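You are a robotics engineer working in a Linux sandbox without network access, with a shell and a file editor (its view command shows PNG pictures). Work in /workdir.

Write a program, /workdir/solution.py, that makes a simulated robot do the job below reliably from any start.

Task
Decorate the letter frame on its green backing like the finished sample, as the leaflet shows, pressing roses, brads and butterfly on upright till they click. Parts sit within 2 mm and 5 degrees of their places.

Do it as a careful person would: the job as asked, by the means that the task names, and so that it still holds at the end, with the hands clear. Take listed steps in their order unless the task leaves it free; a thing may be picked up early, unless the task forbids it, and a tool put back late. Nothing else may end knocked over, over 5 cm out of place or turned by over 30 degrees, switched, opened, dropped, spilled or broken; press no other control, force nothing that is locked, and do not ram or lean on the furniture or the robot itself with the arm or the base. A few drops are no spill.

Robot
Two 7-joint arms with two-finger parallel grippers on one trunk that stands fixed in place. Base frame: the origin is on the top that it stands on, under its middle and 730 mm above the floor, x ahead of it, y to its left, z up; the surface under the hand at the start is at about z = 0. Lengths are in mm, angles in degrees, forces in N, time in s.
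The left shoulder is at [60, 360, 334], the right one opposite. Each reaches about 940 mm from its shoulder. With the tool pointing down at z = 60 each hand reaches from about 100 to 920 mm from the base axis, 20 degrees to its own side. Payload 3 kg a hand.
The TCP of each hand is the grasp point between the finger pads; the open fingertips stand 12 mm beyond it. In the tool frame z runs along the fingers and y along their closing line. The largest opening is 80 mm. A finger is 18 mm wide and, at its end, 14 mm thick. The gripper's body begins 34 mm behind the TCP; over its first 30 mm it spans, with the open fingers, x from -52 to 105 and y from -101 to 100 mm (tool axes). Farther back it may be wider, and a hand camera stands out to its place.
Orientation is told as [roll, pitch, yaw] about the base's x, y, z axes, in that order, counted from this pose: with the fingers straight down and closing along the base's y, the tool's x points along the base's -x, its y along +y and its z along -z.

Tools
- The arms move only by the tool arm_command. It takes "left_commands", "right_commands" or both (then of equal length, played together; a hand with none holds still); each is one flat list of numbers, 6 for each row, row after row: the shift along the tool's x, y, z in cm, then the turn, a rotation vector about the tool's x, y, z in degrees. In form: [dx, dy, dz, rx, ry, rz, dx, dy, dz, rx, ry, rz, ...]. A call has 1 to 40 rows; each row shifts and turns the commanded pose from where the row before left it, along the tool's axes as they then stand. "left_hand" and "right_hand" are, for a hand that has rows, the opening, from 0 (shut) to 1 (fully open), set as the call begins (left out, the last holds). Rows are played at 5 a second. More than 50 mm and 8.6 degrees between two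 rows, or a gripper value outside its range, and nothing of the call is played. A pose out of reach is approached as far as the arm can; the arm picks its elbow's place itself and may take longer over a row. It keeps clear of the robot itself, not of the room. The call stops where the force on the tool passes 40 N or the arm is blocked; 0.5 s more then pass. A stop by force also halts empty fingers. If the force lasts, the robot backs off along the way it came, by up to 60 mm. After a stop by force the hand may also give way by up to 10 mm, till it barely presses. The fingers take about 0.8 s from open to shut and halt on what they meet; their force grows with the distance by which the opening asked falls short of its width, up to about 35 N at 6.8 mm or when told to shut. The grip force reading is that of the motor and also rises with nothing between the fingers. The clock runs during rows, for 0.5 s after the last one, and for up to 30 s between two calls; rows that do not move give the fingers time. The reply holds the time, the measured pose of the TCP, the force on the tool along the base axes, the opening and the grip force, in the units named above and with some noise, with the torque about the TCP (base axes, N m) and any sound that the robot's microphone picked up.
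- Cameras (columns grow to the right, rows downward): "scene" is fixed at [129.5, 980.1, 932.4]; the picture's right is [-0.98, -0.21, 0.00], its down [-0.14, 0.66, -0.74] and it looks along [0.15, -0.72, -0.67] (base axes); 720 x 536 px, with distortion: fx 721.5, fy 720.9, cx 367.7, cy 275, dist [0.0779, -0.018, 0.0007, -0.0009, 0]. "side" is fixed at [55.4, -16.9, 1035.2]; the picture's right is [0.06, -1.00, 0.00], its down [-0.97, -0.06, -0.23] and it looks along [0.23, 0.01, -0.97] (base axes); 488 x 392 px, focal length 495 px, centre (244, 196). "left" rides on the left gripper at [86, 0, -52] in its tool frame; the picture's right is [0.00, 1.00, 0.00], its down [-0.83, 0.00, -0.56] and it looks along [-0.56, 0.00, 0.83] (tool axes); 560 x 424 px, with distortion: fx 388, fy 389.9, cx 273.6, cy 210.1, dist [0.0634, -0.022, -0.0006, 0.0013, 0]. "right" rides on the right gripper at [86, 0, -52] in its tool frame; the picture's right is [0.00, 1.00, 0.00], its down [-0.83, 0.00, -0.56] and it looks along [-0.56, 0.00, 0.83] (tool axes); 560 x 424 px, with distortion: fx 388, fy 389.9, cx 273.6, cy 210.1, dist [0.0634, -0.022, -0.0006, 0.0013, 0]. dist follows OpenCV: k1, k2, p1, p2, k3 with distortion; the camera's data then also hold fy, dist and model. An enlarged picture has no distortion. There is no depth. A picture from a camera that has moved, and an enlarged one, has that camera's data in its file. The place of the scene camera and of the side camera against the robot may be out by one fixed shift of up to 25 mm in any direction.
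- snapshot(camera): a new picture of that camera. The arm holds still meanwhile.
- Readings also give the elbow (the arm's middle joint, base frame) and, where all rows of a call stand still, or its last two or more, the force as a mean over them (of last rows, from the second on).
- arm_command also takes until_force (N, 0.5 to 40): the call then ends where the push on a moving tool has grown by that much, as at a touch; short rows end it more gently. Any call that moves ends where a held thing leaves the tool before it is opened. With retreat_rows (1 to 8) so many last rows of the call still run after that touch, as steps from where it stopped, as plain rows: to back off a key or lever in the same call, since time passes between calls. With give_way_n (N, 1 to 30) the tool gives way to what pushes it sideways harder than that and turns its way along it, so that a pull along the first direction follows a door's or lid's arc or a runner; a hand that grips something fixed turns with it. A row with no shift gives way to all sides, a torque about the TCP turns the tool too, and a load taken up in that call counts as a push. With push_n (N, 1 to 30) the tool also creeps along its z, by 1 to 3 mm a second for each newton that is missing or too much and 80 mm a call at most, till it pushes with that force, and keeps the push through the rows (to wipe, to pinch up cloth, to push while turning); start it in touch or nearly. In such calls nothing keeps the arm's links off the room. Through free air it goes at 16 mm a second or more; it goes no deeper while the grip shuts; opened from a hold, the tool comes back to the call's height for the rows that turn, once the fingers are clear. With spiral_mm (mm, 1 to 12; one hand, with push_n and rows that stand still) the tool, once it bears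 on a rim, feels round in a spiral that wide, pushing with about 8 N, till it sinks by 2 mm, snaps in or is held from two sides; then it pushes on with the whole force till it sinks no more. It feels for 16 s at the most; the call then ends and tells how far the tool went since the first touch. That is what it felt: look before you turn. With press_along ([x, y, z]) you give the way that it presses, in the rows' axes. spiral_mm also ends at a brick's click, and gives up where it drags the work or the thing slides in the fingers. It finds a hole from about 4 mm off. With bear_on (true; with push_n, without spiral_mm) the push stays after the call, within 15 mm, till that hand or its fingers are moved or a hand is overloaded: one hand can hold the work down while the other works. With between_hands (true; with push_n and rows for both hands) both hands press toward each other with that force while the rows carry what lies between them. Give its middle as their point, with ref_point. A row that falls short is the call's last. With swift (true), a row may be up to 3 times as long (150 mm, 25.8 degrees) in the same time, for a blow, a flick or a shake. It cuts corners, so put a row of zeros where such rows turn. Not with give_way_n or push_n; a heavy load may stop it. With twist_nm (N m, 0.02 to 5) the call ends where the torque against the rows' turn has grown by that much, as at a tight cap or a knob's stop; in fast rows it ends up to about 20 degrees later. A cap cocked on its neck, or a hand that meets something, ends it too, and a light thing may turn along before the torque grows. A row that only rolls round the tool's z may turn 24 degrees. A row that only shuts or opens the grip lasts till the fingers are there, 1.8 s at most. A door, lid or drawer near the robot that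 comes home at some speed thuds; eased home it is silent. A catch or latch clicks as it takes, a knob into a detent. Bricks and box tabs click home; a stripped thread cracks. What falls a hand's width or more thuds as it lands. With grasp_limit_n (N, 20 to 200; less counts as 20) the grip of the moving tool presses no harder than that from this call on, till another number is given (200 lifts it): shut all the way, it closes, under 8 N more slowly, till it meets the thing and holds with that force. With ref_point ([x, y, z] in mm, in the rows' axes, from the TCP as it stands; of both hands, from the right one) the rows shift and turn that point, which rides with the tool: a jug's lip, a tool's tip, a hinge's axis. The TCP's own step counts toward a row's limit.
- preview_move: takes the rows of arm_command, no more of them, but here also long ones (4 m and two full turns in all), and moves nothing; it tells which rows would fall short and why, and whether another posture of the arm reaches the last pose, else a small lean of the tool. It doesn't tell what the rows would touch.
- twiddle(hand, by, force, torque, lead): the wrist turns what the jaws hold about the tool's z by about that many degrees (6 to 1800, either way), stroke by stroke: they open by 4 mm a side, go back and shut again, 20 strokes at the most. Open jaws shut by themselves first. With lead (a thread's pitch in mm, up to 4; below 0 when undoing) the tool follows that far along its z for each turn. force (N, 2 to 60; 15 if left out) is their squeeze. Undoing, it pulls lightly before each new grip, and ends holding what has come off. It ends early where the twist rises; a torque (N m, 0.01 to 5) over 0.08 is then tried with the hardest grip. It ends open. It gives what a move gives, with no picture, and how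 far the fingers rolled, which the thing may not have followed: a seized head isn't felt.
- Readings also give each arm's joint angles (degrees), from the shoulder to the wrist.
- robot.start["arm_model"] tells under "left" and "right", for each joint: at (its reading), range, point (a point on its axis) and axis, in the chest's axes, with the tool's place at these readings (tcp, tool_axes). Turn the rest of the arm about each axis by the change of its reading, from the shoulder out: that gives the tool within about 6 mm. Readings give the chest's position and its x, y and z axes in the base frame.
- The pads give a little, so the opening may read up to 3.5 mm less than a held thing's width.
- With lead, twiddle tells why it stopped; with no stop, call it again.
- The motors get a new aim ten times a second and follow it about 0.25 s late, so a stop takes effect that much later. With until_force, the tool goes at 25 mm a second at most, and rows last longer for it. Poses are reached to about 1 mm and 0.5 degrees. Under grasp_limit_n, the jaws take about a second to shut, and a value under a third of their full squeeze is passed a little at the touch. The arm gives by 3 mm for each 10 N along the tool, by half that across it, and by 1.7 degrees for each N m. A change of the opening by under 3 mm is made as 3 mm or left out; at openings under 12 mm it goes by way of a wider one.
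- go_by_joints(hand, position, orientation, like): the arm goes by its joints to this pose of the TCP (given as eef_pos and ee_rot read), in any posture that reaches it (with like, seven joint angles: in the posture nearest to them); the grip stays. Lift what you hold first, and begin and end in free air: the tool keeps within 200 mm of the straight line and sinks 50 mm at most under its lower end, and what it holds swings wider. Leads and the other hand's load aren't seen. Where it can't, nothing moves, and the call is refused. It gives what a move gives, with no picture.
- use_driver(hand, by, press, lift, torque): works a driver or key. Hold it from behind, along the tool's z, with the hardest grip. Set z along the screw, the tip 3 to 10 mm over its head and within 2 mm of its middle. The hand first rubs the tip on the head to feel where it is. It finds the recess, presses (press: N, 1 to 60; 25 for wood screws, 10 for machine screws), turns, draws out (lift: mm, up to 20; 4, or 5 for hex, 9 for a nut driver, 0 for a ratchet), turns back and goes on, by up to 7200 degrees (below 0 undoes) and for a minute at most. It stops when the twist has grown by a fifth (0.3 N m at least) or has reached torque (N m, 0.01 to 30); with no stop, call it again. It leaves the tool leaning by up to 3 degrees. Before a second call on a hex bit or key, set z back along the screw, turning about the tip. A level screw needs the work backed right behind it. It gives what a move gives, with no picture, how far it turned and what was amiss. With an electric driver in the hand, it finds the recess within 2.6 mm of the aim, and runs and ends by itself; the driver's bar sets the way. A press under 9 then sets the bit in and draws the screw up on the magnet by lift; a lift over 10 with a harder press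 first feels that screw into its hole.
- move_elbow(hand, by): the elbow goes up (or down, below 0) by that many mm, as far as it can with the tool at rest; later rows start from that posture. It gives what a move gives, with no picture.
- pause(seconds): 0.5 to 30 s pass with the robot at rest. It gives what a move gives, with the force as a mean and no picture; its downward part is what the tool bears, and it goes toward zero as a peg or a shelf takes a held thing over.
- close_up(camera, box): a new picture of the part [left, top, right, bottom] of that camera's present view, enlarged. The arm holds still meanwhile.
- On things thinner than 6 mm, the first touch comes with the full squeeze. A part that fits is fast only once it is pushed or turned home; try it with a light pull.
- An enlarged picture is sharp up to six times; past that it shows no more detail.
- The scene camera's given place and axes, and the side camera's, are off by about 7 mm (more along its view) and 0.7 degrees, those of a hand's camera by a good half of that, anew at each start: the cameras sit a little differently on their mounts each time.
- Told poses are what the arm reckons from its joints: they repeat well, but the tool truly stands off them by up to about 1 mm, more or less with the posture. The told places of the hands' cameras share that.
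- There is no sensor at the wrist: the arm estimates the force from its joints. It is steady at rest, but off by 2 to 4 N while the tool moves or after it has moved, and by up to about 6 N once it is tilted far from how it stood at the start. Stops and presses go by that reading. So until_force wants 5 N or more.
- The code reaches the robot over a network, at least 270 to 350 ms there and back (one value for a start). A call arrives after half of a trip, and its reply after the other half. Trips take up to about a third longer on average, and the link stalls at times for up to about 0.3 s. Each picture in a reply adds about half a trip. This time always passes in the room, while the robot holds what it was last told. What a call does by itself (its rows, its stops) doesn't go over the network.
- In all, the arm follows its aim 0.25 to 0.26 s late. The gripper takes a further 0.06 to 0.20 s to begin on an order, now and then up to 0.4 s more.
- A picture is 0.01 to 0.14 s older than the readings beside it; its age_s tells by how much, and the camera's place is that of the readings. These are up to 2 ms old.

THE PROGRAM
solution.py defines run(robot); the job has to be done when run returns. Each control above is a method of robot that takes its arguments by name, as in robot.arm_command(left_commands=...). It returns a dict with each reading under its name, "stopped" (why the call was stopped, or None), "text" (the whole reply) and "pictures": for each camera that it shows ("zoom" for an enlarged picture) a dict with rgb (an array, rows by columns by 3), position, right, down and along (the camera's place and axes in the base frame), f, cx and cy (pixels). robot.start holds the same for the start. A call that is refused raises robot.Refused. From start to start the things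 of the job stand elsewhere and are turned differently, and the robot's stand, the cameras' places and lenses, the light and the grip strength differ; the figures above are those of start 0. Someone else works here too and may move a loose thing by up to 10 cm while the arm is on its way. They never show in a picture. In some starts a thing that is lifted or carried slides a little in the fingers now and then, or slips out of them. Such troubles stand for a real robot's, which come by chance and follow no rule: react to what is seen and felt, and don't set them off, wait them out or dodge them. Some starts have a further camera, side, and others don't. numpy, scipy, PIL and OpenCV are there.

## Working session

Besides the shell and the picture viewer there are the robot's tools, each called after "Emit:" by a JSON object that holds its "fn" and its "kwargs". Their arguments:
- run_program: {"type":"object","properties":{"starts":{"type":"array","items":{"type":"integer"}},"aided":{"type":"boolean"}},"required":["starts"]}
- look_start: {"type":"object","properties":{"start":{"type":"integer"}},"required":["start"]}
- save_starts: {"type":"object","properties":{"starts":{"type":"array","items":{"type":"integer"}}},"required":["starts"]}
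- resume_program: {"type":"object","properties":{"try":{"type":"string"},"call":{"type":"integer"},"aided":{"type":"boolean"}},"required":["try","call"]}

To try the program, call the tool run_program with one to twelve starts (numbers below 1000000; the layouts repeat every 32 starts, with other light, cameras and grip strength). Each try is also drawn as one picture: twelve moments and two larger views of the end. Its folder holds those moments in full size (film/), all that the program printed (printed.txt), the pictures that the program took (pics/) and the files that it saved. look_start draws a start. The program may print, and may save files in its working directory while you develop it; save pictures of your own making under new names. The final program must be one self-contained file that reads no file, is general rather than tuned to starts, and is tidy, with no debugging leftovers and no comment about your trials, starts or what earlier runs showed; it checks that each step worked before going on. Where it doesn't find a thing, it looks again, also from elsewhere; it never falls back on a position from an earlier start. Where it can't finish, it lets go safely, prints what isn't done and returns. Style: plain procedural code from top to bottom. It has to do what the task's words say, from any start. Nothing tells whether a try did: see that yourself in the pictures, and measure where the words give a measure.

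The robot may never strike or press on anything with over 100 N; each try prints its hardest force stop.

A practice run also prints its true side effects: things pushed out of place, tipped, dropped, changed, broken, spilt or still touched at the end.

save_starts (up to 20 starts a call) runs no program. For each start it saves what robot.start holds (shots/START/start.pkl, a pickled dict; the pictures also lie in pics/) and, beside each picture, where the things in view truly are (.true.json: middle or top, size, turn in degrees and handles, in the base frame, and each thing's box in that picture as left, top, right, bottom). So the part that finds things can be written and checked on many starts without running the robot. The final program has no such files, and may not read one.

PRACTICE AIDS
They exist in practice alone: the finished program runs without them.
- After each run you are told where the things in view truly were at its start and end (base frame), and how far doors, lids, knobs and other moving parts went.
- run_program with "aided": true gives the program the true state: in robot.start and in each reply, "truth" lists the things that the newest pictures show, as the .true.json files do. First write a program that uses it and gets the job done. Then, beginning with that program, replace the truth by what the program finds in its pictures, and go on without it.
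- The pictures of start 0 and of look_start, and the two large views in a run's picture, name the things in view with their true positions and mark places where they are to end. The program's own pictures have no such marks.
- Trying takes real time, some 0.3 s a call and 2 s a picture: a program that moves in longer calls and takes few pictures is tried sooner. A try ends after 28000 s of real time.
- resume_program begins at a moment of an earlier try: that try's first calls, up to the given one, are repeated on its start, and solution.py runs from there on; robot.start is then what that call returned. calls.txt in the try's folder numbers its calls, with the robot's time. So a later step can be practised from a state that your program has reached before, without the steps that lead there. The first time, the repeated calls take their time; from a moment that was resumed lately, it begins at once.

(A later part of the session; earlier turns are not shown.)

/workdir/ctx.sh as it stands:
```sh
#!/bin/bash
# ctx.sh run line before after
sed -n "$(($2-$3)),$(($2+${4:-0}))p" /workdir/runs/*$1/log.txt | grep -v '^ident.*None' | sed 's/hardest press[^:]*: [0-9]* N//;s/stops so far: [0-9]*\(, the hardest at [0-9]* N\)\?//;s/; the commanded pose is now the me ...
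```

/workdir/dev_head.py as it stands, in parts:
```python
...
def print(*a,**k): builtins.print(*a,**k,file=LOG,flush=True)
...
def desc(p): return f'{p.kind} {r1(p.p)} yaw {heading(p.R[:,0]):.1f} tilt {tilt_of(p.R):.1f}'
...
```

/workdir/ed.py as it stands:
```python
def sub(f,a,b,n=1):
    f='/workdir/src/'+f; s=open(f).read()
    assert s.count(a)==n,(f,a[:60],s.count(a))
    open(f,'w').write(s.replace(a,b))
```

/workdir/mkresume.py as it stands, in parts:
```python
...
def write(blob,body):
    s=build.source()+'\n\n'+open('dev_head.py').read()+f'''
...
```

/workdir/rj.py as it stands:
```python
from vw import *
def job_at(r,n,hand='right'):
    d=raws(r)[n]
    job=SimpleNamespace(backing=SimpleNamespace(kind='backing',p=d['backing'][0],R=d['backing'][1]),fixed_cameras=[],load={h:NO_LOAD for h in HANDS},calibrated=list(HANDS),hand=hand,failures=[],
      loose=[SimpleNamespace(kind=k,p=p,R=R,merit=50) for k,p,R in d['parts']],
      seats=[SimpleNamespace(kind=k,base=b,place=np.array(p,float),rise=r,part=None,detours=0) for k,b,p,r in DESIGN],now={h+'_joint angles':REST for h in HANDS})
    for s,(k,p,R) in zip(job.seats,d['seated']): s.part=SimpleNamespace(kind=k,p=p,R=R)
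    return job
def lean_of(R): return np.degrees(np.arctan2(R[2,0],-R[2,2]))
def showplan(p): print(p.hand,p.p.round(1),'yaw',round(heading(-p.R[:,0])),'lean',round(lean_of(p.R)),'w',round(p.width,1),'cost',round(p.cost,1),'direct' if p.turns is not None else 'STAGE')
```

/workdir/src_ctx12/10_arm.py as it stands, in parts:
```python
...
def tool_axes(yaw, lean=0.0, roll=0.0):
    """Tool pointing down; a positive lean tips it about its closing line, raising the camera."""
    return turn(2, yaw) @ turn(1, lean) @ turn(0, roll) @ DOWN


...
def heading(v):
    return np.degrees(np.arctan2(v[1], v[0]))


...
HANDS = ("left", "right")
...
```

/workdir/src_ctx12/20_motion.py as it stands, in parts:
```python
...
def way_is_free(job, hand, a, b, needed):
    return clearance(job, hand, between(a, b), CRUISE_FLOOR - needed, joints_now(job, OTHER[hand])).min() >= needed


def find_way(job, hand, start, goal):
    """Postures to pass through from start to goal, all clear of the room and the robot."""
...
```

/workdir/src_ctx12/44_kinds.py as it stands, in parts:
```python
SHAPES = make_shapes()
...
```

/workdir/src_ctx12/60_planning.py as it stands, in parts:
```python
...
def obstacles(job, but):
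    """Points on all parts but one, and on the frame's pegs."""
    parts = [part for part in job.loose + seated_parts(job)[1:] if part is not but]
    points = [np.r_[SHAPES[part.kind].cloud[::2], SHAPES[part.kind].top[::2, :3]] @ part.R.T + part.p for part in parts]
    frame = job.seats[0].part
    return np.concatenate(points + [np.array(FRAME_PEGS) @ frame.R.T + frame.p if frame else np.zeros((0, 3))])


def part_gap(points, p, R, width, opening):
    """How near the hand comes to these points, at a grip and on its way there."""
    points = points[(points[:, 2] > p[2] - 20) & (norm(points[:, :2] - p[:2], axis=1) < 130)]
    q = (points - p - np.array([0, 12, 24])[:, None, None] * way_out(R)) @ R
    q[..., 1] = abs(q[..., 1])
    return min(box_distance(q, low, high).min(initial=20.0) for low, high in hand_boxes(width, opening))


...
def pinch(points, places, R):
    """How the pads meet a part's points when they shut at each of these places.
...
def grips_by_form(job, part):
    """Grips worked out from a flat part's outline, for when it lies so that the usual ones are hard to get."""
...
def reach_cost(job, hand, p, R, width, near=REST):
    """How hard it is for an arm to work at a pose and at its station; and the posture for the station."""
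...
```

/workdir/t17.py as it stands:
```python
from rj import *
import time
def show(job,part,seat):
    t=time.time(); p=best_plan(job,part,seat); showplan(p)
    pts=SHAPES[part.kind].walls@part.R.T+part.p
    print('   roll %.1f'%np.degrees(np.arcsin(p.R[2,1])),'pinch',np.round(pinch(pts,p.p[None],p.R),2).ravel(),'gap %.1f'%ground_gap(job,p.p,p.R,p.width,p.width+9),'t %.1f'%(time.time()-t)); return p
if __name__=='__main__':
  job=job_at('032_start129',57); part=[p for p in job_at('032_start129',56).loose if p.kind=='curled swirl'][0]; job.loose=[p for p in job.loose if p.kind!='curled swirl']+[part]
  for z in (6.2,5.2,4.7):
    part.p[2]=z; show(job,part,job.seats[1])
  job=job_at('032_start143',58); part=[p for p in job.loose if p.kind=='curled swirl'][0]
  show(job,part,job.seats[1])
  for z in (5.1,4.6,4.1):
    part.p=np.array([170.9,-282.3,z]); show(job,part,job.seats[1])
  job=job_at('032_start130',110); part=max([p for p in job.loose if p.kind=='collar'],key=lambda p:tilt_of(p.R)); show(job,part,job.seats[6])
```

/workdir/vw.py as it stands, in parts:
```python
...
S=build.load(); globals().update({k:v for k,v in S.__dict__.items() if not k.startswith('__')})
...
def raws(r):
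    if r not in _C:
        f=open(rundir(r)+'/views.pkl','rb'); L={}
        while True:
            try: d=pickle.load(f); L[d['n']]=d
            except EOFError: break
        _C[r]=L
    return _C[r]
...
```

```bash
cd /workdir && cat > t22.py <<'E'
from rj import *
import time,vw
job=job_at('033_start172',190)
job.random=np.random.default_rng(0); job.bias={h:np.zeros(3) for h in HANDS}
rng=np.random.default_rng(1)
Js=[]
while len(Js)<120:
    p=np.array([rng.uniform(150,480),rng.uniform(-580,100),22]); R=tool_axes(rng.uniform(0,360),rng.choice([0,0,0,45]))
    c,J=reach_cost(job,'right',p,R,30)
    if c<12: Js.append(J)
Js=np.array(Js); hard=Js[np.argsort(-abs(Js[:,2]))[:40]]
fails=0;t=time.time();L=0;n=0
for i in range(150):
    a=hard[rng.integers(40)]; b=(hard if i%2 else Js)[rng.integers(40)]
    try:
        w=np.array([a]+list(vw.S.find_way(job,'right',a,b))); L+=abs(np.diff(w,axis=0)).max(1).sum(); n+=len(w)-1
    except Setback: fails+=1; print(a.round(),b.round())
print(fails,time.time()-t,L/(150-fails),n/(150-fails))
E
OMP_NUM_THREADS=1 python3 t22.py
```

```text
[ -27.   82.   91.  128.  -83.   86. -189.] [ 73.  63. -99. 164.  73.  67.  93.]
[  80.   52. -101.  163.   67.   57. -117.] [ -52.   53.  100.  162.  -68.   58. -147.]
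[ -27.   82.   91.  128.  -83.   86. -189.] [  80.   52. -101.  163.   67.   57. -117.]
[ 73.  63. -99. 164.  73.  67.  93.] [-96.  54.  99. 161. -69.  59. -39.]
[-85.  67. 100. 167. -75.  70. -99.] [  90.   37. -100.  164.   58.   88.   -3.]
[ 61.  22. -86. 152.  38.  79.  -3.] [ -60.   63.   98.  161.  -73.   67. -135.]
6 11.492154836654663 120.4278655591504 1.3402777777777777
```

```bash
cd /workdir && cat > e13a.py <<'E'
from ed import sub
sub('20_motion','''    for needed in (min(20, most - 2), min(8, most - 5)):
        if way_is_free(job, hand, start, goal, needed):''','''    for needed, every in product((min(20, most - 2), min(8, most - 5)), (1, 4)):
        if way_is_free(job, hand, start, goal, needed):''')
sub('20_motion',"axis=1))][:120]","axis=1))][::every][:100]")
sub('20_motion',"* [1, 1, 1, 1, 0, 1, 0]","* [1, 1, 1, 1, 1, 1, 0]")
E
cat ed.py; python3 e13a.py && OMP_NUM_THREADS=1 python3 t22.py
```

```text
def sub(f,a,b,n=1):
    f='/workdir/src/'+f; s=open(f).read()
    assert s.count(a)==n,(f,a[:60],s.count(a))
    open(f,'w').write(s.replace(a,b))Traceback (most recent call last):
  File "/workdir/e13a.py", line 2, in <module>
    sub('20_motion','''    for needed in (min(20, most - 2), min(8, most - 5)):
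    ~~~^^^^^^^^^^^^^^^^^^^^^^^^^^^^^^^^^^^^^^^^^^^^^^^^^^^^^^^^^^^^^^^^^^^^^^^^
            if way_is_free(job, hand, start, goal, needed):''','''    for needed, every in product((min(20, most - 2), min(8, most - 5)), (1, 4)):
            ^^^^^^^^^^^^^^^^^^^^^^^^^^^^^^^^^^^^^^^^^^^^^^^^^^^^^^^^^^^^^^^^^^^^^^^^^^^^^^^^^^^^^^^^^^^^^^^^^^^^^^^^^^^^^^^^^^^^^^^^^^^^^^^^^^^^^^
            if way_is_free(job, hand, start, goal, needed):''')
            ^^^^^^^^^^^^^^^^^^^^^^^^^^^^^^^^^^^^^^^^^^^^^^^^^^^
  File "/workdir/ed.py", line 2, in sub
    f='/workdir/src/'+f; s=open(f).read()
                           ~~~~^^^
FileNotFoundError: [Errno 2] No such file or directory: '/workdir/src/20_motion'
```

```bash
cd /workdir && cat > ed.py <<'E'
def sub(f,a,b,n=1):
    f='/workdir/src/'+f+('' if f.endswith('.py') else '.py'); s=open(f).read()
    assert s.count(a)==n,(f,a[:60],s.count(a))
    open(f,'w').write(s.replace(a,b))
E
python3 e13a.py && OMP_NUM_THREADS=1 python3 t22.py; cat t7.py
```

```text
0 8.930365324020386 125.08414546730812 1.3866666666666667
from inst import *
import json,time,sys
YB=json.load(open('yb.json'))
def lean_of(R): return np.degrees(np.arctan2(R[2,0],-R[2,2]))
def mkjob(s):
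    job=SimpleNamespace(backing=SimpleNamespace(kind='backing',p=np.array([350.,YB[s],14]),R=turn(2,-90)),fixed_cameras=[],load={h:NO_LOAD for h in HANDS},calibrated=list(HANDS),hand='left',failures=[],loose=[],
      seats=[SimpleNamespace(kind=k,base=b,place=np.array(p,float),rise=r,part=None,detours=0) for k,b,p,r in DESIGN],now={h+'_joint angles':REST for h in HANDS})
    for t in json.load(open(f'shots/{s}/pics/000_scene.true.json'))['things']:
        if t['name'] not in KIND: continue
        p,R=origin(t); k=KIND[t['name']]
        if t['tilt']>13 and KINDS[k].waist:
            R=turn(2,np.random.uniform(0,360))@turn(0,t['tilt']); c=np.array(t['centre'],float); p=resting(SH[k],R,grounded(job,c))
        elif t['tilt']>0: p[2]=level_at(job,p[None],8)[0]
        job.loose.append(SimpleNamespace(kind=k,p=p,R=R,merit=50,tilt=t['tilt']))
    return job
if __name__=='__main__':
  np.random.seed(0); T=[]
  for s in range(int(sys.argv[1]),int(sys.argv[2])):
    job=mkjob(s)
    for seat in job.seats:
        c=[p for p in job.loose if p.kind==seat.kind]
        if c:
            part=c[0]; r=min(norm(part.p[:2]-[60,y]) for y in (356.4,-356.4)); t=time.time()
            try:
                pl=best_plan(job,part,seat); T.append(time.time()-t)
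                if pl.cost>14 and not 35<pl.cost<50: print(s,part.kind,part.p.round().tolist(),'r',round(r),'tilt',part.tilt,pl.hand[0],'cost',round(pl.cost),'lean',round(lean_of(pl.R)),'direct' if pl.turns is not None else 'stage')
                if pl.turns is None: T.append(-1)
            except Setback as e: print(s,part.kind,part.p.round(),'r',round(r),'FAIL')
            forget(job,part)
        p,R=seat_pose(job,seat); seat.part=SimpleNamespace(kind=seat.kind,p=p,R=R)
  T=np.array(T); print('staged',(T<0).sum(),'time',T[T>0].mean(),T.max())
```

```bash
cd /workdir && grep -n -E "plan|measure|Setb|ident.* 1 " runs/033_start143/log.txt | sed -n '/curled/p' | cut -c1-170 | head -40
```

```text
158:plan curled swirl right [163.8,-276.9,19.4] yaw 35 lean 49 w 57.8 cost 91.3 STAGE
162:ident 62 1 [167.0,-281.0,0.0] curled swirl [169.9,-284.2,0.3] yaw 177.9 tilt 22.0 m56 s0.57 o0.02
163:plan curled swirl left [161.2,-283.5,19.8] yaw 6 lean 45 w 55.3 cost 120.0 STAGE
169:ident 63 1 [166.0,-283.0,0.0] curled swirl [169.4,-283.0,0.9] yaw -170.0 tilt 11.0 m65 s0.63 o0.04
170:plan curled swirl left [167.7,-277.2,19.5] yaw 36 lean 45 w 57.8 cost 95.1 STAGE
173:ident 64 1 [168.0,-283.0,0.0] curled swirl [170.2,-283.1,1.5] yaw -169.6 tilt 21.3 m99 s0.78 o0.04
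174:plan curled swirl left [165.0,-278.2,22.3] yaw 31 lean 49 w 58.1 cost 33.5 STAGE
176:measure [64, 65] curled swirl [170.6,-282.5,4.8] yaw -169.1 tilt 23.4 s0.86 moved [0.1,0.16,1.03] [-0.2,-0.7,0.3]
177:plan curled swirl left [166.5,-276.7,22.3] yaw 31 lean 49 w 57.8 cost 16.3 STAGE
180:Setback: the fingers did not close on the curled swirl as they should
183:plan curled swirl right [166.5,-276.7,22.3] yaw 31 lean 49 w 57.8 cost 56.8 STAGE
189:ident 66 1 [169.0,-283.0,6.0] curled swirl [157.4,-284.8,5.9] yaw -143.4 tilt 13.3 m71 s0.65 o0.02
190:plan curled swirl left [150.2,-273.7,22.7] yaw -10 lean 54 w 12.3 cost 104.3 STAGE
197:ident 67 1 [156.0,-285.0,0.0] curled swirl [158.6,-285.9,1.3] yaw -146.5 tilt 18.7 m108 s0.83 o0.04
198:plan curled swirl left [152.3,-274.9,22.7] yaw -10 lean 54 w 12.3 cost 79.9 STAGE
203:plan curled swirl right [152.3,-274.9,22.7] yaw -10 lean 54 w 12.3 cost 100.8 STAGE
210:ident 68 1 [158.0,-287.0,0.0] curled swirl [156.6,-284.8,1.3] yaw -147.4 tilt 18.0 m101 s0.80 o0.04
211:plan curled swirl right [150.7,-273.8,22.7] yaw -11 lean 54 w 12.3 cost 101.6 STAGE
216:plan curled swirl left [150.7,-273.8,22.7] yaw -11 lean 54 w 12.3 cost 118.6 STAGE
223:ident 69 1 [157.0,-286.0,0.0] curled swirl [158.5,-285.9,1.3] yaw -146.6 tilt 18.5 m110 s0.84 o0.03
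224:plan curled swirl left [152.3,-275.0,22.7] yaw -10 lean 54 w 12.3 cost 100.5 STAGE
226:measure [69, 70] curled swirl [159.7,-285.7,6.1] yaw -144.5 tilt 21.2 s0.82 moved [-0.01,0.03,-0.13] [0.2,0.1,-0.2]
227:plan curled swirl left [152.3,-274.9,22.7] yaw -11 lean 54 w 12.3 cost 94.6 STAGE
229:Setback: the fingers did not get down to the curled swirl
232:plan curled swirl left [157.9,-287.0,22.7] yaw 40 lean 54 w 55.3 cost 109.4 STAGE
235:ident 71 1 [158.0,-287.0,0.0] curled swirl [159.0,-286.3,1.4] yaw -147.2 tilt 18.4 m106 s0.81 o0.04
236:plan curled swirl right [152.7,-274.6,22.7] yaw -10 lean 54 w 12.3 cost 106.9 STAGE
242:ident 72 1 [159.0,-286.0,0.0] curled swirl [156.6,-284.9,1.4] yaw -147.6 tilt 18.1 m98 s0.79 o0.04
243:plan curled swirl right [150.8,-274.0,22.7] yaw -11 lean 54 w 12.3 cost 101.1 STAGE
246:measure [72, 73] curled swirl [157.8,-284.8,5.6] yaw -145.8 tilt 20.5 s0.80 moved [-0.27,0.0,-0.69] [0.4,0.7,-0.2]
247:plan curled swirl right [150.5,-274.0,22.7] yaw -11 lean 54 w 12.3 cost 101.2 STAGE
250:Setback: the fingers did not get down to the curled swirl
253:plan curled swirl right [154.0,-284.5,23.9] yaw 45 lean 54 w 57.4 cost 134.1 STAGE
256:ident 74 1 [156.0,-286.0,0.0] curled swirl [156.6,-286.9,0.7] yaw -147.3 tilt 10.1 m61 s0.60 o0.03
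257:plan curled swirl right [155.3,-286.7,22.7] yaw 40 lean 54 w 55.4 cost 122.1 STAGE
259:measure [74, 75] curled swirl [158.0,-285.2,7.1] yaw -142.2 tilt 23.1 s0.72 moved [0.86,0.19,1.38] [-1.5,-3.5,1.3]
260:plan curled swirl right [154.4,-287.9,23.9] yaw 25 lean 54 w 53.6 cost 116.0 STAGE
263:Setback: the fingers did not get down to the curled swirl
266:plan curled swirl left [154.4,-287.9,23.9] yaw 25 lean 54 w 53.6 cost 127.4 STAGE
272:ident 76 1 [156.0,-286.0,0.0] curled swirl [158.8,-286.3,1.4] yaw -146.9 tilt 18.1 m105 s0.81 o0.04
```

```bash
cd /workdir && cat > t23.py <<'E'
from t17 import *
job=job_at('033_start143',65); 
part=[p for p in job.loose if p.kind=='curled swirl'][0]
print([desc(p) for p in job.loose if norm(p.p-part.p)<150])
for z in (5.3,4.8,4.3):
    part.p=np.array([170.6,-282.5,z]); 
    d=raws('033_start143')[66]; part.R=[R for k,p,R in d['parts'] if k=='curled swirl'][0]
    print(desc(part))
    show(job,part,job.seats[1])
    for o in job.loose:
        if o is not part and norm(o.p-part.p)<130:
            print('  without',o.kind); show(SimpleNamespace(**{**vars(job),'loose':[q for q in job.loose if q is not o]}),part,job.seats[1])
E
OMP_NUM_THREADS=1 python3 t23.py; python3 sv.py 2 1 033_start143:64,65,66,67; cat sv.py
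```

```text
['brass brad [ 215.5 -251.8    6. ] yaw 10.8 tilt 0.1', 'collar [ 185.3 -200.9    6.3] yaw 35.6 tilt 1.3', 'teal rose [ 251.9 -366.1    6.2] yaw -15.2 tilt 2.2', 'curled swirl [ 170.6 -282.6    3.7] yaw -169.5 tilt 22.7']
curled swirl [ 170.6 -282.5    5.3] yaw -169.1 tilt 23.4
right [ 165.1 -278.3   22.3] yaw 31 lean 49 w 58.2 cost 59.7 STAGE
   roll -8.0 pinch [ 0.   58.24  1.81  0.05] gap 0.7 t 17.1
  without brass brad
right [ 163.1 -280.7   22.8] yaw 21 lean 49 w 58.7 cost 47.1 STAGE
   roll -8.0 pinch [ 0.   58.74  2.52  0.02] gap 0.7 t 14.3
  without collar
right [ 165.1 -278.3   22.3] yaw 31 lean 49 w 58.2 cost 59.7 STAGE
   roll -8.0 pinch [ 0.   58.24  1.81  0.05] gap 0.7 t 18.4
  without teal rose
right [ 165.1 -278.3   22.3] yaw 31 lean 49 w 58.2 cost 59.7 STAGE
   roll -8.0 pinch [ 0.   58.24  1.81  0.05] gap 0.7 t 17.3
curled swirl [ 170.6 -282.5    4.8] yaw -169.1 tilt 23.4
right [ 166.5 -276.8   22.3] yaw 31 lean 49 w 57.8 cost 55.5 STAGE
   roll -8.0 pinch [ 0.   57.83  1.84  0.08] gap 0.7 t 15.0
  without brass brad
right [ 163.  -280.6   22.9] yaw 21 lean 49 w 58.7 cost 51.8 STAGE
   roll -8.0 pinch [ 0.   58.71  2.1   0.02] gap 0.7 t 14.2
  without collar
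right [ 166.5 -276.8   22.3] yaw 31 lean 49 w 57.8 cost 55.5 STAGE
   roll -8.0 pinch [ 0.   57.83  1.84  0.08] gap 0.7 t 15.1
  without teal rose
right [ 166.5 -276.8   22.3] yaw 31 lean 49 w 57.8 cost 55.5 STAGE
   roll -8.0 pinch [ 0.   57.83  1.84  0.08] gap 0.7 t 14.3
curled swirl [ 170.6 -282.5    4.3] yaw -169.1 tilt 23.4
right [ 166.4 -276.7   22.3] yaw 31 lean 49 w 57.8 cost 59.9 STAGE
   roll -8.0 pinch [ 0.   57.81  1.51  0.08] gap 0.7 t 14.0
  without brass brad
right [ 163.  -280.5   22.9] yaw 21 lean 49 w 58.7 cost 56.4 STAGE
   roll -8.0 pinch [ 0.   58.71  1.73  0.01] gap 0.7 t 11.6
  without collar
right [ 166.4 -276.7   22.3] yaw 31 lean 49 w 57.8 cost 59.9 STAGE
   roll -8.0 pinch [ 0.   57.81  1.51  0.08] gap 0.7 t 14.0
  without teal rose
right [ 166.4 -276.7   22.3] yaw 31 lean 49 w 57.8 cost 59.9 STAGE
   roll -8.0 pinch [ 0.   57.81  1.51  0.08] gap 0.7 t 14.5
from rj import *
import sys
# sv.py cols scale run:n,n,n run:n,n
cols,scale=int(sys.argv[1]),float(sys.argv[2]); ims=[]
for a in sys.argv[3:]:
    r,ns=a.split(':')
    for n in ns.split(','):
        im=pic(V(r,int(n))); ims.append(np.uint8(np.clip(255*(im/max(np.percentile(im,99),1))**.8,0,255)))
cv2.imwrite('v/a.png',montage(ims,cols,scale))
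```

View /workdir/v/a.png

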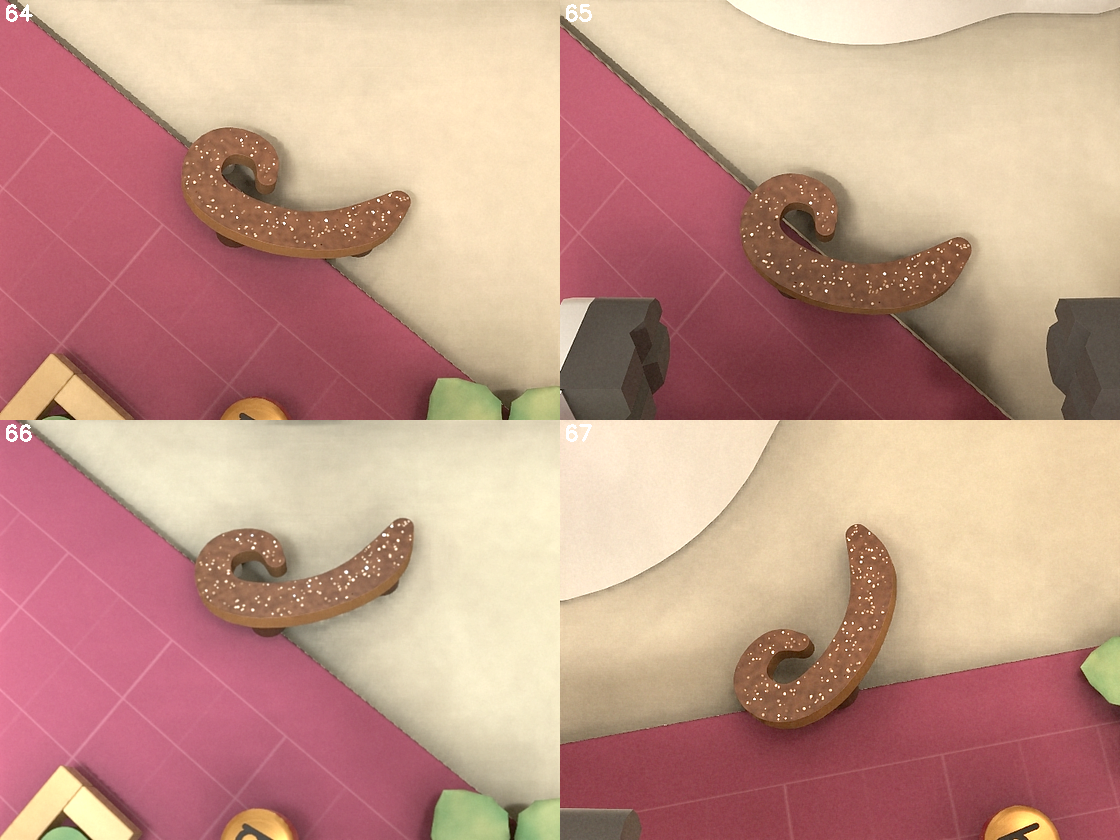

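```bash
cd /workdir && cat t18.py; cat > t24.py <<'E'
from t17 import *
job=job_at('033_start143',65); 
part=[p for p in job.loose if p.kind=='curled swirl'][0]
part.p=np.array([170.6,-282.5,4.8]); 
d=raws('033_start143')[66]; part.R=[R for k,p,R in d['parts'] if k=='curled swirl'][0]
print(job.backing.p,heading(job.backing.R[:,0]))
G=list(grips_by_form(job,part)); print(len(G))
pts=SHAPES[part.kind].walls@part.R.T+part.p; ob=obstacles(job,part)
rows=[]
for g in sorted(G,key=cost_of):
    r=norm(g.p[:2]-[60,-356.4]); 
    if g.cost>40: break
    c=[reach_cost(job,h,g.p,g.R,g.width)[0] for h in HANDS]
    if min(c)<70: rows.append((g.cost+min(c),g,c))
for t,g,c in sorted(rows,key=lambda r:r[0])[:25]:
    print('%.1f'%t,g.p.round(1),'yaw %.0f lean %.0f roll %.0f'%(heading(-g.R[:,0]),lean_of(g.R),np.degrees(np.arcsin(g.R[2,1]))),'cost %.1f'%g.cost,np.round(c,1),np.round(pinch(pts,g.p[None],g.R),2).ravel()[1:],'gap %.1f'%part_gap(ob,g.p,g.R,g.width,g.width+9))
E
OMP_NUM_THREADS=1 python3 t24.py
```

```text
from t17 import *
job=job_at('032_start143',58); part=[p for p in job.loose if p.kind=='curled swirl'][0]
part.p=np.array([170.9,-282.3,4.6]); print(desc(part))
pts=SHAPES[part.kind].walls@part.R.T+part.p; ob=obstacles(job,part)
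print([(p.kind,p.p.round()) for p in job.loose if norm(p.p-part.p)<150])
for g in grips_by_form(job,part):
    y=heading(-g.R[:,0]); l=lean_of(g.R)
    if 20<y<75 and l>44:
        c=[round(reach_cost(job,h,g.p,g.R,g.width)[0],1) for h in HANDS]
        if min(c)<40: print(g.p.round(1),round(y),round(l),'roll %.0f'%np.degrees(np.arcsin(g.R[2,1])),'cost %.1f'%g.cost,np.round(pinch(pts,g.p[None],g.R),2).ravel(),c,round(part_gap(ob,g.p,g.R,g.width,g.width+9),1))
[ 348.47 -205.03   14.01] -89.84771063362521
2824
26.5 [ 163.  -280.6   22.9] yaw 21 lean 49 roll -8 cost 21.2 [5.4 6.1] [58.71  2.1   0.02] gap 0.0
29.4 [ 166.5 -276.8   22.3] yaw 31 lean 49 roll -8 cost 24.9 [4.6 5.1] [57.83  1.84  0.08] gap 2.9
30.6 [ 172.3 -293.9   21.5] yaw 60 lean 49 roll 0 cost 24.4 [7.  6.2] [25.7   2.14  0.17] gap 0.0
32.1 [ 172.7 -293.2   21.3] yaw 60 lean 52 roll 0 cost 26.4 [6.  5.6] [25.7   1.97  0.17] gap 0.0
32.2 [ 170.7 -296.3   21.8] yaw 45 lean 52 roll -4 cost 19.2 [12.9 13.3] [25.46  2.52  0.12] gap 0.0
33.3 [ 171.1 -294.6   21.5] yaw 55 lean 52 roll -4 cost 17.5 [15.9 15.8] [25.96  2.79  0.18] gap 0.0
34.0 [ 172.1 -292.9   21.5] yaw 55 lean 52 roll -4 cost 28.2 [5.9 5.8] [25.96  1.83  0.16] gap 0.0
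34.7 [ 165.1 -278.2   22.3] yaw 31 lean 49 roll -8 cost 29.3 [5.4 5.9] [58.24  1.49  0.05] gap 1.4
35.8 [ 163.  -280.6   22.8] yaw 21 lean 49 roll -8 cost 30.4 [5.4 6.1] [58.71  2.16  0.02] gap 0.0
37.7 [ 171.7 -295.    21.3] yaw 60 lean 52 roll 0 cost 24.1 [15.3 13.5] [25.7   2.31  0.25] gap 0.0
38.7 [ 166.5 -276.8   22.2] yaw 31 lean 49 roll -8 cost 34.1 [4.6 5.1] [57.83  1.9   0.08] gap 2.9
40.6 [ 169.9 -298.3   21.3] yaw 50 lean 52 roll 0 cost 31.8 [8.8 9.3] [25.28  1.72  0.25] gap 0.0
43.1 [ 164.3 -280.4   19.4] yaw 35 lean 49 roll -4 cost 24.6 [18.6 19.2] [58.36  1.95  0.1 ] gap 0.0
43.3 [ 161.3 -281.7   22.3] yaw 21 lean 49 roll -8 cost 24.1 [19.2 19.9] [58.71  1.89  0.02] gap 0.0
43.9 [ 161.3 -281.7   22.3] yaw 21 lean 49 roll -8 cost 24.8 [19.1 19.9] [58.71  1.84  0.02] gap 0.0
44.0 [ 165.1 -278.2   22.2] yaw 31 lean 49 roll -8 cost 38.6 [5.4 5.9] [58.24  1.54  0.05] gap 1.4
45.6 [ 171.3 -295.6   21.5] yaw 60 lean 49 roll 0 cost 25.7 [20.5 19.9] [25.7   2.18  0.25] gap 0.0
46.6 [ 163.7 -279.6   21.8] yaw 31 lean 49 roll -8 cost 29.3 [17.2 17.8] [58.41  1.55  0.08] gap 0.0
47.4 [ 163.7 -279.6   21.9] yaw 31 lean 49 roll -8 cost 30.1 [17.2 17.8] [58.41  1.49  0.08] gap 0.0
51.7 [ 171.8 -293.6   20.5] yaw 55 lean 49 roll -4 cost 16.9 [35.8 34.8] [25.96  2.8   0.16] gap 0.0
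53.1 [ 169.4 -297.8   21.5] yaw 45 lean 52 roll -4 cost 24.3 [28.7 29.1] [25.46  2.21  0.18] gap 0.0
53.6 [ 170.  -295.7   22.6] yaw 40 lean 52 roll -8 cost 19.5 [34.1 34.3] [25.52  2.51  0.13] gap 0.0
55.1 [ 172.3 -291.6   21.3] yaw 70 lean 52 roll 0 cost 32.2 [30.5 22.8] [25.84  1.6   0.21] gap 0.0
56.0 [ 170.1 -296.4   21.5] yaw 55 lean 52 roll -4 cost 24.4 [31.7 31.6] [25.96  2.29  0.24] gap 0.0
57.5 [ 170.4 -294.2   22.6] yaw 50 lean 52 roll -8 cost 19.6 [38.7 37.9] [26.09  2.6   0.18] gap 0.0
```

```bash
cd /workdir && cat > t25.py <<'E'
from t17 import *
import sys
job=job_at('033_start143',65); 
part=[p for p in job.loose if p.kind=='curled swirl'][0]
d=raws('033_start143')[66]; part.R=[R for k,p,R in d['parts'] if k=='curled swirl'][0]
L=job.loose
for dy in map(int,sys.argv[1:]):
    part.p=np.array([170.6,-282.5+dy,4.8]); 
    for name,l in(('all',L),('none',[part])):
        job.loose=l; print(dy,name,end=' '); show(job,part,job.seats[1])
E
(OMP_NUM_THREADS=1 python3 t25.py 15 25 > /tmp/a.txt &  OMP_NUM_THREADS=1 python3 t25.py 35 45 70 > /tmp/b.txt; wait); cat /tmp/a.txt /tmp/b.txt; W=200 ./ctx.sh 033_start143 180 5 1
```

```text
15 all left [ 162.7 -267.1   19.5] yaw 26 lean 45 w 58.8 cost 41.6 STAGE
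   roll -4.0 pinch [-0.   58.82  3.1   0.08] gap 0.8 t 9.8
15 none right [ 170.8 -280.3   20.5] yaw 55 lean 49 w 26.0 cost 40.8 STAGE
   roll -4.0 pinch [ 0.   25.96  3.54  0.18] gap 0.8 t 9.3
25 all right [ 169.5 -272.6   20.8] yaw 36 lean 45 w 25.2 cost 38.2 STAGE
   roll -4.0 pinch [ 0.   25.21  3.98  0.15] gap 0.9 t 8.8
25 none right [ 170.3 -268.8   19.7] yaw 61 lean 49 w 26.6 cost 35.9 STAGE
   roll -8.0 pinch [ 0.   26.56  4.58  0.14] gap 0.7 t 7.5
35 all right [ 169.5 -262.6   20.8] yaw 36 lean 45 w 25.2 cost 35.7 STAGE
   roll -4.0 pinch [ 0.   25.21  3.98  0.15] gap 0.9 t 7.9
35 none right [ 170.3 -258.8   19.7] yaw 61 lean 49 w 26.6 cost 34.3 STAGE
   roll -8.0 pinch [ 0.   26.56  4.58  0.14] gap 0.7 t 7.6
45 all right [ 170.3 -250.7   21.5] yaw 42 lean 45 w 25.5 cost 34.4 STAGE
   roll -8.0 pinch [-0.   25.52  4.05  0.13] gap 2.4 t 7.6
45 none right [ 170.3 -250.7   21.5] yaw 42 lean 45 w 25.5 cost 32.8 STAGE
   roll -8.0 pinch [-0.   25.52  4.05  0.13] gap 2.4 t 6.9
70 all left [ 156.9 -214.7   19.4] yaw 18 lean 25 w 57.9 cost 31.8 STAGE
   roll -4.0 pinch [-0.   57.92  3.21  0.04] gap 0.8 t 6.4
70 none right [ 169.9 -226.    19.8] yaw 52 lean 45 w 26.1 cost 31.7 STAGE
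   roll -8.0 pinch [-0.   26.09  4.46  0.1 ] gap 0.7 t 6.3
 [173] t335.7 arm l [176.1,-262.1,62.7] [-12.2,48.3,30.6] F[0,-1,1.5] o67.0/0.0 
measure [64, 65] curled swirl [170.6,-282.5,4.8] yaw -169.1 tilt 23.4 s0.86 moved [0.1,0.16,1.03] [-0.2,-0.7,0.3]
plan curled swirl left [166.5,-276.7,22.3] yaw 31 lean 49 w 57.8 cost 16.3 STAGE
 [175] t346.0 arm l [167.3,-276.6,23] [-12.2,48.2,30.6] F[-0.8,-0.4,1.3] o67.0/0.1 
 [176] t348.8 arm l [167.3,-276.6,23] [-12.2,48.2,30.6] F[-0.8,-0.5,1.3] o50.0/0.0 
Setback: the fingers did not close on the curled swirl as they should
 [177] t350.4 arm l [167.3,-276.6,23] [-12.2,48.2,30.6] F[-0.7,-0.5,1.3] o58.1/0.1 
--
```

```bash
cd /workdir && cat > t26.py <<'E'
import glob,re,numpy as np
for f in sorted(glob.glob('runs/033*/log.txt')):
    L=open(f).read().split('\n'); last=None
    for i,l in enumerate(L):
        m=re.match(r'plan (.*) (left|right) \[(.*?),(.*?),(.*?)\] yaw (\S+) lean (\S+) w (\S+) cost (\S+) STAGE',l)
        if m and '143' not in f:
            r=min(np.hypot(float(m[3])-60,float(m[4])-y) for y in(356.4,-356.4))
            if r<160:
                if last!=m[1]: print(); print(f[9:17],m[1],'r%.0f'%r,'lean',m[7],'w',m[8],end=': ')
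                print(m[9],end=' '); last=m[1]
        elif l.startswith('Setback') and last: print('SB('+l[9:50]+')',end=' ')
        elif l.startswith('lay') : last=None
E
python3 t26.py; cat mkresume.py
```

```text
start129 curled swirl r135 lean 52 w 27.1: 43.5 69.9 35.9 
start129 teal rose r124 lean 55 w 23.6: 23.0 16.1 10.3 
start129 teal rose r145 lean 45 w 25.1: 66.1 63.7 63.4 
start130 teal rose r123 lean 54 w 23.1: 73.2 73.1 98.2 
start139 pearl r139 lean 49 w 14: 20.7 12.7 10.0 
start139 teal rose r155 lean 25 w 23.6: 58.8 55.7 55.7 
start151 butterfly r149 lean -22 w 26.5: 19.5 12.4 5.8 
start151 teal rose r137 lean 53 w 23.6: 20.8 12.8 6.9 
start151 cream rose r144 lean 45 w 35.8: 55.3 52.3 52.3 
start156 butterfly r146 lean 53 w 26.5: 18.5 11.4 4.4 
start159 teal rose r160 lean 45 w 23.6: 18.8 10.8 4.8 
start159 teal rose r156 lean 53 w 23.6: 18.6 10.6 4.6 
start164 butterfly r152 lean 54 w 53.4: 12.3 
start169 butterfly r143 lean 52 w 26.5: 19.9 12.0 6.0 
start170 collar r153 lean 53 w 48.9: 18.4 10.3 4.3 
start172 pink rose r131 lean 51 w 32: 22.4 14.3 8.4 # python3 mkresume.py run seat_index [extra.py]  -> solution.py that resumes there; prints the call number
import sys,pickle,base64,zlib,build
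from vw import rundir
def states(r):
    f=open(rundir(r)+'/states.pkl','rb'); L=[]
    while True:
        try: L.append(pickle.load(f))
        except EOFError: return L
def write(blob,body):
    s=build.source()+'\n\n'+open('dev_head.py').read()+f'''
import base64,zlib
def _run(robot):
    job=SimpleNamespace(**pickle.loads(zlib.decompress(base64.b64decode({base64.b64encode(zlib.compress(blob))!r}))),robot=Spy(robot),now=robot.start); DEV.job=job; DEV.longest=9000
    body(job)
'''+body
    open('solution.py','w').write(s)
if __name__=='__main__':
    k=int(sys.argv[2]); n,i,blob=[s for s in states(sys.argv[1]) if s[1]==k][0]
    last=int(sys.argv[3]) if len(sys.argv)>3 and sys.argv[3].isdigit() else 17
    write(blob,open(sys.argv[3]).read() if len(sys.argv)>3 and not sys.argv[3].isdigit() else f'''
def body(job):
    for seat in job.seats[{k}:{last}]:
        if can_take_part(job,seat): fill(job,seat)
    for hand in HANDS: attempt(park,job,hand)
''')
    print('call',n)
```

```bash
cd /workdir && cat src/42_shapes.py | cut -c1-200; sed -n 1,40p src/45_fitting.py
```

```text
HOLE = ring(circle(2.55), 0, 0.8)


def spline(points, count):
    """Points on a smooth curve through the given ones."""
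    run = np.r_[0, np.cumsum(norm(np.diff(np.array(points)[:, :2], axis=0), axis=1))]
    return CubicSpline(run, points, bc_type="natural")(np.linspace(0, run[-1], count))


def stroke(path):
    """The outline of a pen stroke with round ends, along rows of u, v and half its width."""
    path = spline(path, 36)
    index = np.r_[0:36, [35] * 5, 35:-1:-1, [0] * 5]
    angle = np.radians(heading(np.gradient(path[:, :2], axis=0).T)[index] + np.r_[[-90] * 36, -60:90:30, [90] * 36, 120:270:30])
    return path[index, :2] + path[index, 2:] * np.c_[np.cos(angle), np.sin(angle)]


def at_heights(outline, *heights):
    return [np.c_[outline, np.full(len(outline), float(z))] for z in heights]


def mirrored(half, factor=(-1, 1)):
    return np.r_[half, np.array(half)[::-1] * factor]


def turned_solid(profile, u=0.0, v=0.0):
    """Points on a round body with these pairs of radius and height."""
    return np.concatenate([at_heights(circle(radius, u, v, 28), z)[0] for radius, z in profile])


def shape_of(lumps=(), sheets=(), top=(), under=()):
    """A part's form: convex lumps and flat sheets, with the lines that show from above and from below."""
    pieces = list(lumps) + list(sheets)
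    ends = np.cumsum([len(piece) for piece in pieces])
    cloud = np.concatenate(pieces)
    walls = [np.linspace(a, b, int(norm(b - a) / 1.5) + 1, endpoint=False) for piece in pieces for a, b in zip(piece, np.roll(piece, -1, 0))]
    return SimpleNamespace(
        cloud=cloud, walls=np.concatenate(walls), pieces=[(slice(end - len(piece), end), i < len(lumps)) for i, (piece, end) in enumerate(zip(pieces, ends))],
        top=np.concatenate([np.zeros((0, 6)), *top]), under=np.concatenate([np.zeros((0, 6)), *under]),
        middle=np.array([0, 0, cloud[:, 2].max() / 2]), radius=norm(cloud[:, :2], axis=1).max())


def foot_lines(radius):
    return [ring(circle(radius), 0), HOLE]


def rose_shape(petals, stem):
    rims = [spline(np.reshape(petal, (-1, 3)), 12) for petal in petals]
    root = turned_solid([(stem - 2, 7.5)])[::4]
    heart = turned_solid([(stem - 2, 7.5), (4, np.max(rims, (0, 1))[2])])
    lumps = [np.r_[rim, root] for rim in rims] + [heart, turned_solid([(stem, 0), (stem, 7.5)])]
    return shape_of(lumps, top=[with_tangents(rim)[1:-1] for rim in rims], under=foot_lines(stem))


def brad_shape(strokes):
    body = turned_solid([(8.9, 0), (8.9, 5), (8.9, 9.6), (8.2, 10.3), (6, 10.9)])
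    lines = [ring(stroke(np.c_[path, [0.74] * len(path)]), 11.2, 0.7) for path in strokes]
    return shape_of([body], top=lines, under=foot_lines(8.9))


def swirl_shape(path, sockets):
    outline = stroke(path)
    return shape_of([turned_solid([(4.8, 0), (4.8, 6)], *socket) for socket in sockets],
                    at_heights(outline, 5.7, 8, 10), [ring(outline, 10)])


def make_shapes():
    """The forms of all kinds of parts; each has its origin on its underside, the backing on its top."""
    border = np.r_[rectangle(163.7, 203.7)[[0, 1, 2, 3, 0]], rectangle(76, 112, 0, 4)[[0, 1, 2, 3, 0]]]
    holes = [ring(circle(3.3, *peg), 7.5) for peg in FRAME_HOLES]
    letter, eye = mirrored(LETTER_HALF), mirrored(LETTER_EYE)[1:]
    wings = [spline(np.reshape(wing, (-1, 2)), 32) * (side, 1) for wing in WINGS for side in (1, -1)]
    body = np.concatenate(at_heights(stroke([(0, -8.8, 3.4), (0, 8.8, 3.4)])[::3], 8, 12.7))
    leaves = [mirrored(LEAF, (1, -1, 1)) @ turn(2, 72 * i).T for i in range(5)]
    dome = [(7, 0), (7, 4)] + [(7 * np.cos(a), 8.2 + 7.2 * np.sin(a)) for a in np.linspace(0, 1.5, 8)]
    bow = np.radians(np.linspace(-3, 314, 12))
    return {
        "backing": shape_of([], at_heights(rectangle(179.7, 219.7), 0), [BACKING_LINES]),
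        "frame": shape_of([], at_heights(border, 0, 8), [ring(border[:4], 7.5, 3), ring(border[5:9], 7.5, 2)] + holes),
        "curled swirl": swirl_shape(CURLED_PATH, [(-9, 8), (6, -20)]),
        "long swirl": swirl_shape(LONG_PATH, [(7.5, 15), (-2, -24)]),
        "letter": shape_of([turned_solid([(5, 0), (5, 6)], *foot) for foot in [(0, 36), (-19, -33), (19, -38)]],
                           at_heights(np.r_[letter, letter[:1], eye, eye[:1]], 6.2, 10, 13.5),
                           [ring(letter, 13.5, 2), ring(eye, 13.5, 2)]),
        "butterfly": shape_of([np.concatenate(at_heights(wing, 5, 11.2)) for wing in wings] + [body, turned_solid([(8.2, 0), (8.2, 6)])],
                              top=[ring(0.94 * wing + 0.06 * wing.mean(0), 11.3) for wing in wings], under=foot_lines(8.2)),
        "collar": shape_of(leaves + [turned_solid([(8, 0), (8.9, 8)])], top=[ring(circle(8.9), 8), ring(circle(2.55), 8, 0.8)]),
        "pearl": shape_of([turned_solid(dome)], under=foot_lines(7)),
        "brass brad": brad_shape([[(-2.9, 4.5), (-2.9, -4.6)], circle(2.8, 0, -1.75, 12)[np.r_[7:12, 0:6]]]),
        "steel brad": brad_shape([[(-3.1, 0), (3.1, 0)], np.c_[3.1 * np.cos(bow), 3.6 * np.sin(bow)]]),
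        "teal rose": rose_shape(TEAL_PETALS, 7.3),
        "pink rose": rose_shape(PINK_PETALS, 7.3),
        "cream rose": rose_shape(CREAM_PETALS, 7.3)}
# ---------------------------------------------------------------- fitting forms to pictures

FINE_STEPS = (0.8, 0.6, 0.6, 0.4, 0.4, 0.3, 0.3)


def paint(canvas, shape, pixels, value=1):
    """Fills a part's picture, given where its points fall."""
    fine = np.int32(np.clip(pixels, -4000, 4000) * 16)
    for span, convex in shape.pieces:
        cv2.fillPoly(canvas, [cv2.convexHull(fine[span]) if convex else fine[span]], value, shift=4)
    return canvas


def expected_edges(view, shape, p, R, detail=260):
    """The edges that a part shows in a picture: pixels, normals and depths. A large board shows only its top's lines."""
    facing = unit(view.position - p) @ R[:, 2]
    lines = carried(shape.top if facing > 0.3 else shape.under if facing < -0.15 else shape.top[:0], p, R)
    if shape.radius > 100:
        marks, across, scale = traced(view, carried(shape.top, p, R))
        return marks, across, view.f / scale
    points = shape.cloud @ R.T + p
    pixels = project(view, points)
    zoom = (detail - 6) / np.ptp(pixels, axis=0).max()
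    corner = pixels.min(0) - 3 / zoom
    canvas = paint(np.zeros((detail, detail), np.uint8), shape, (pixels - corner) * zoom)
    contour = max(cv2.findContours(canvas, cv2.RETR_EXTERNAL, cv2.CHAIN_APPROX_NONE)[0], key=len)[:, 0] / zoom + corner
    near = contour[(np.arange(0, len(contour), 2 + detail // 60)[:, None] + np.arange(-3, 4)) % len(contour)]
    rim, normals = near[:, 2:5].mean(1), unit(near[:, 4:].sum(1) - near[:, :3].sum(1))[:, ::-1] * [-1, 1]
    nearest = ((pixels * pixels).sum(1) - 2 * rim @ pixels.T).argmin(1)
    marks, across, _ = traced(view, lines)
    depths = (np.r_[points[nearest], lines[:, :3]] - view.position) @ view.axes[2]
    return np.r_[rim, marks], np.r_[normals, across], np.maximum(depths, 1)


def edge_worth(view, steepness):
    return steepness ** 2 / (steepness ** 2 + view.grain ** 2)


def nearby_edges(view, pixels, normals, scale, spread):
    """The offset in mm from each expected point to the edges near it, and how well one of them suits (0 to 1)."""
```

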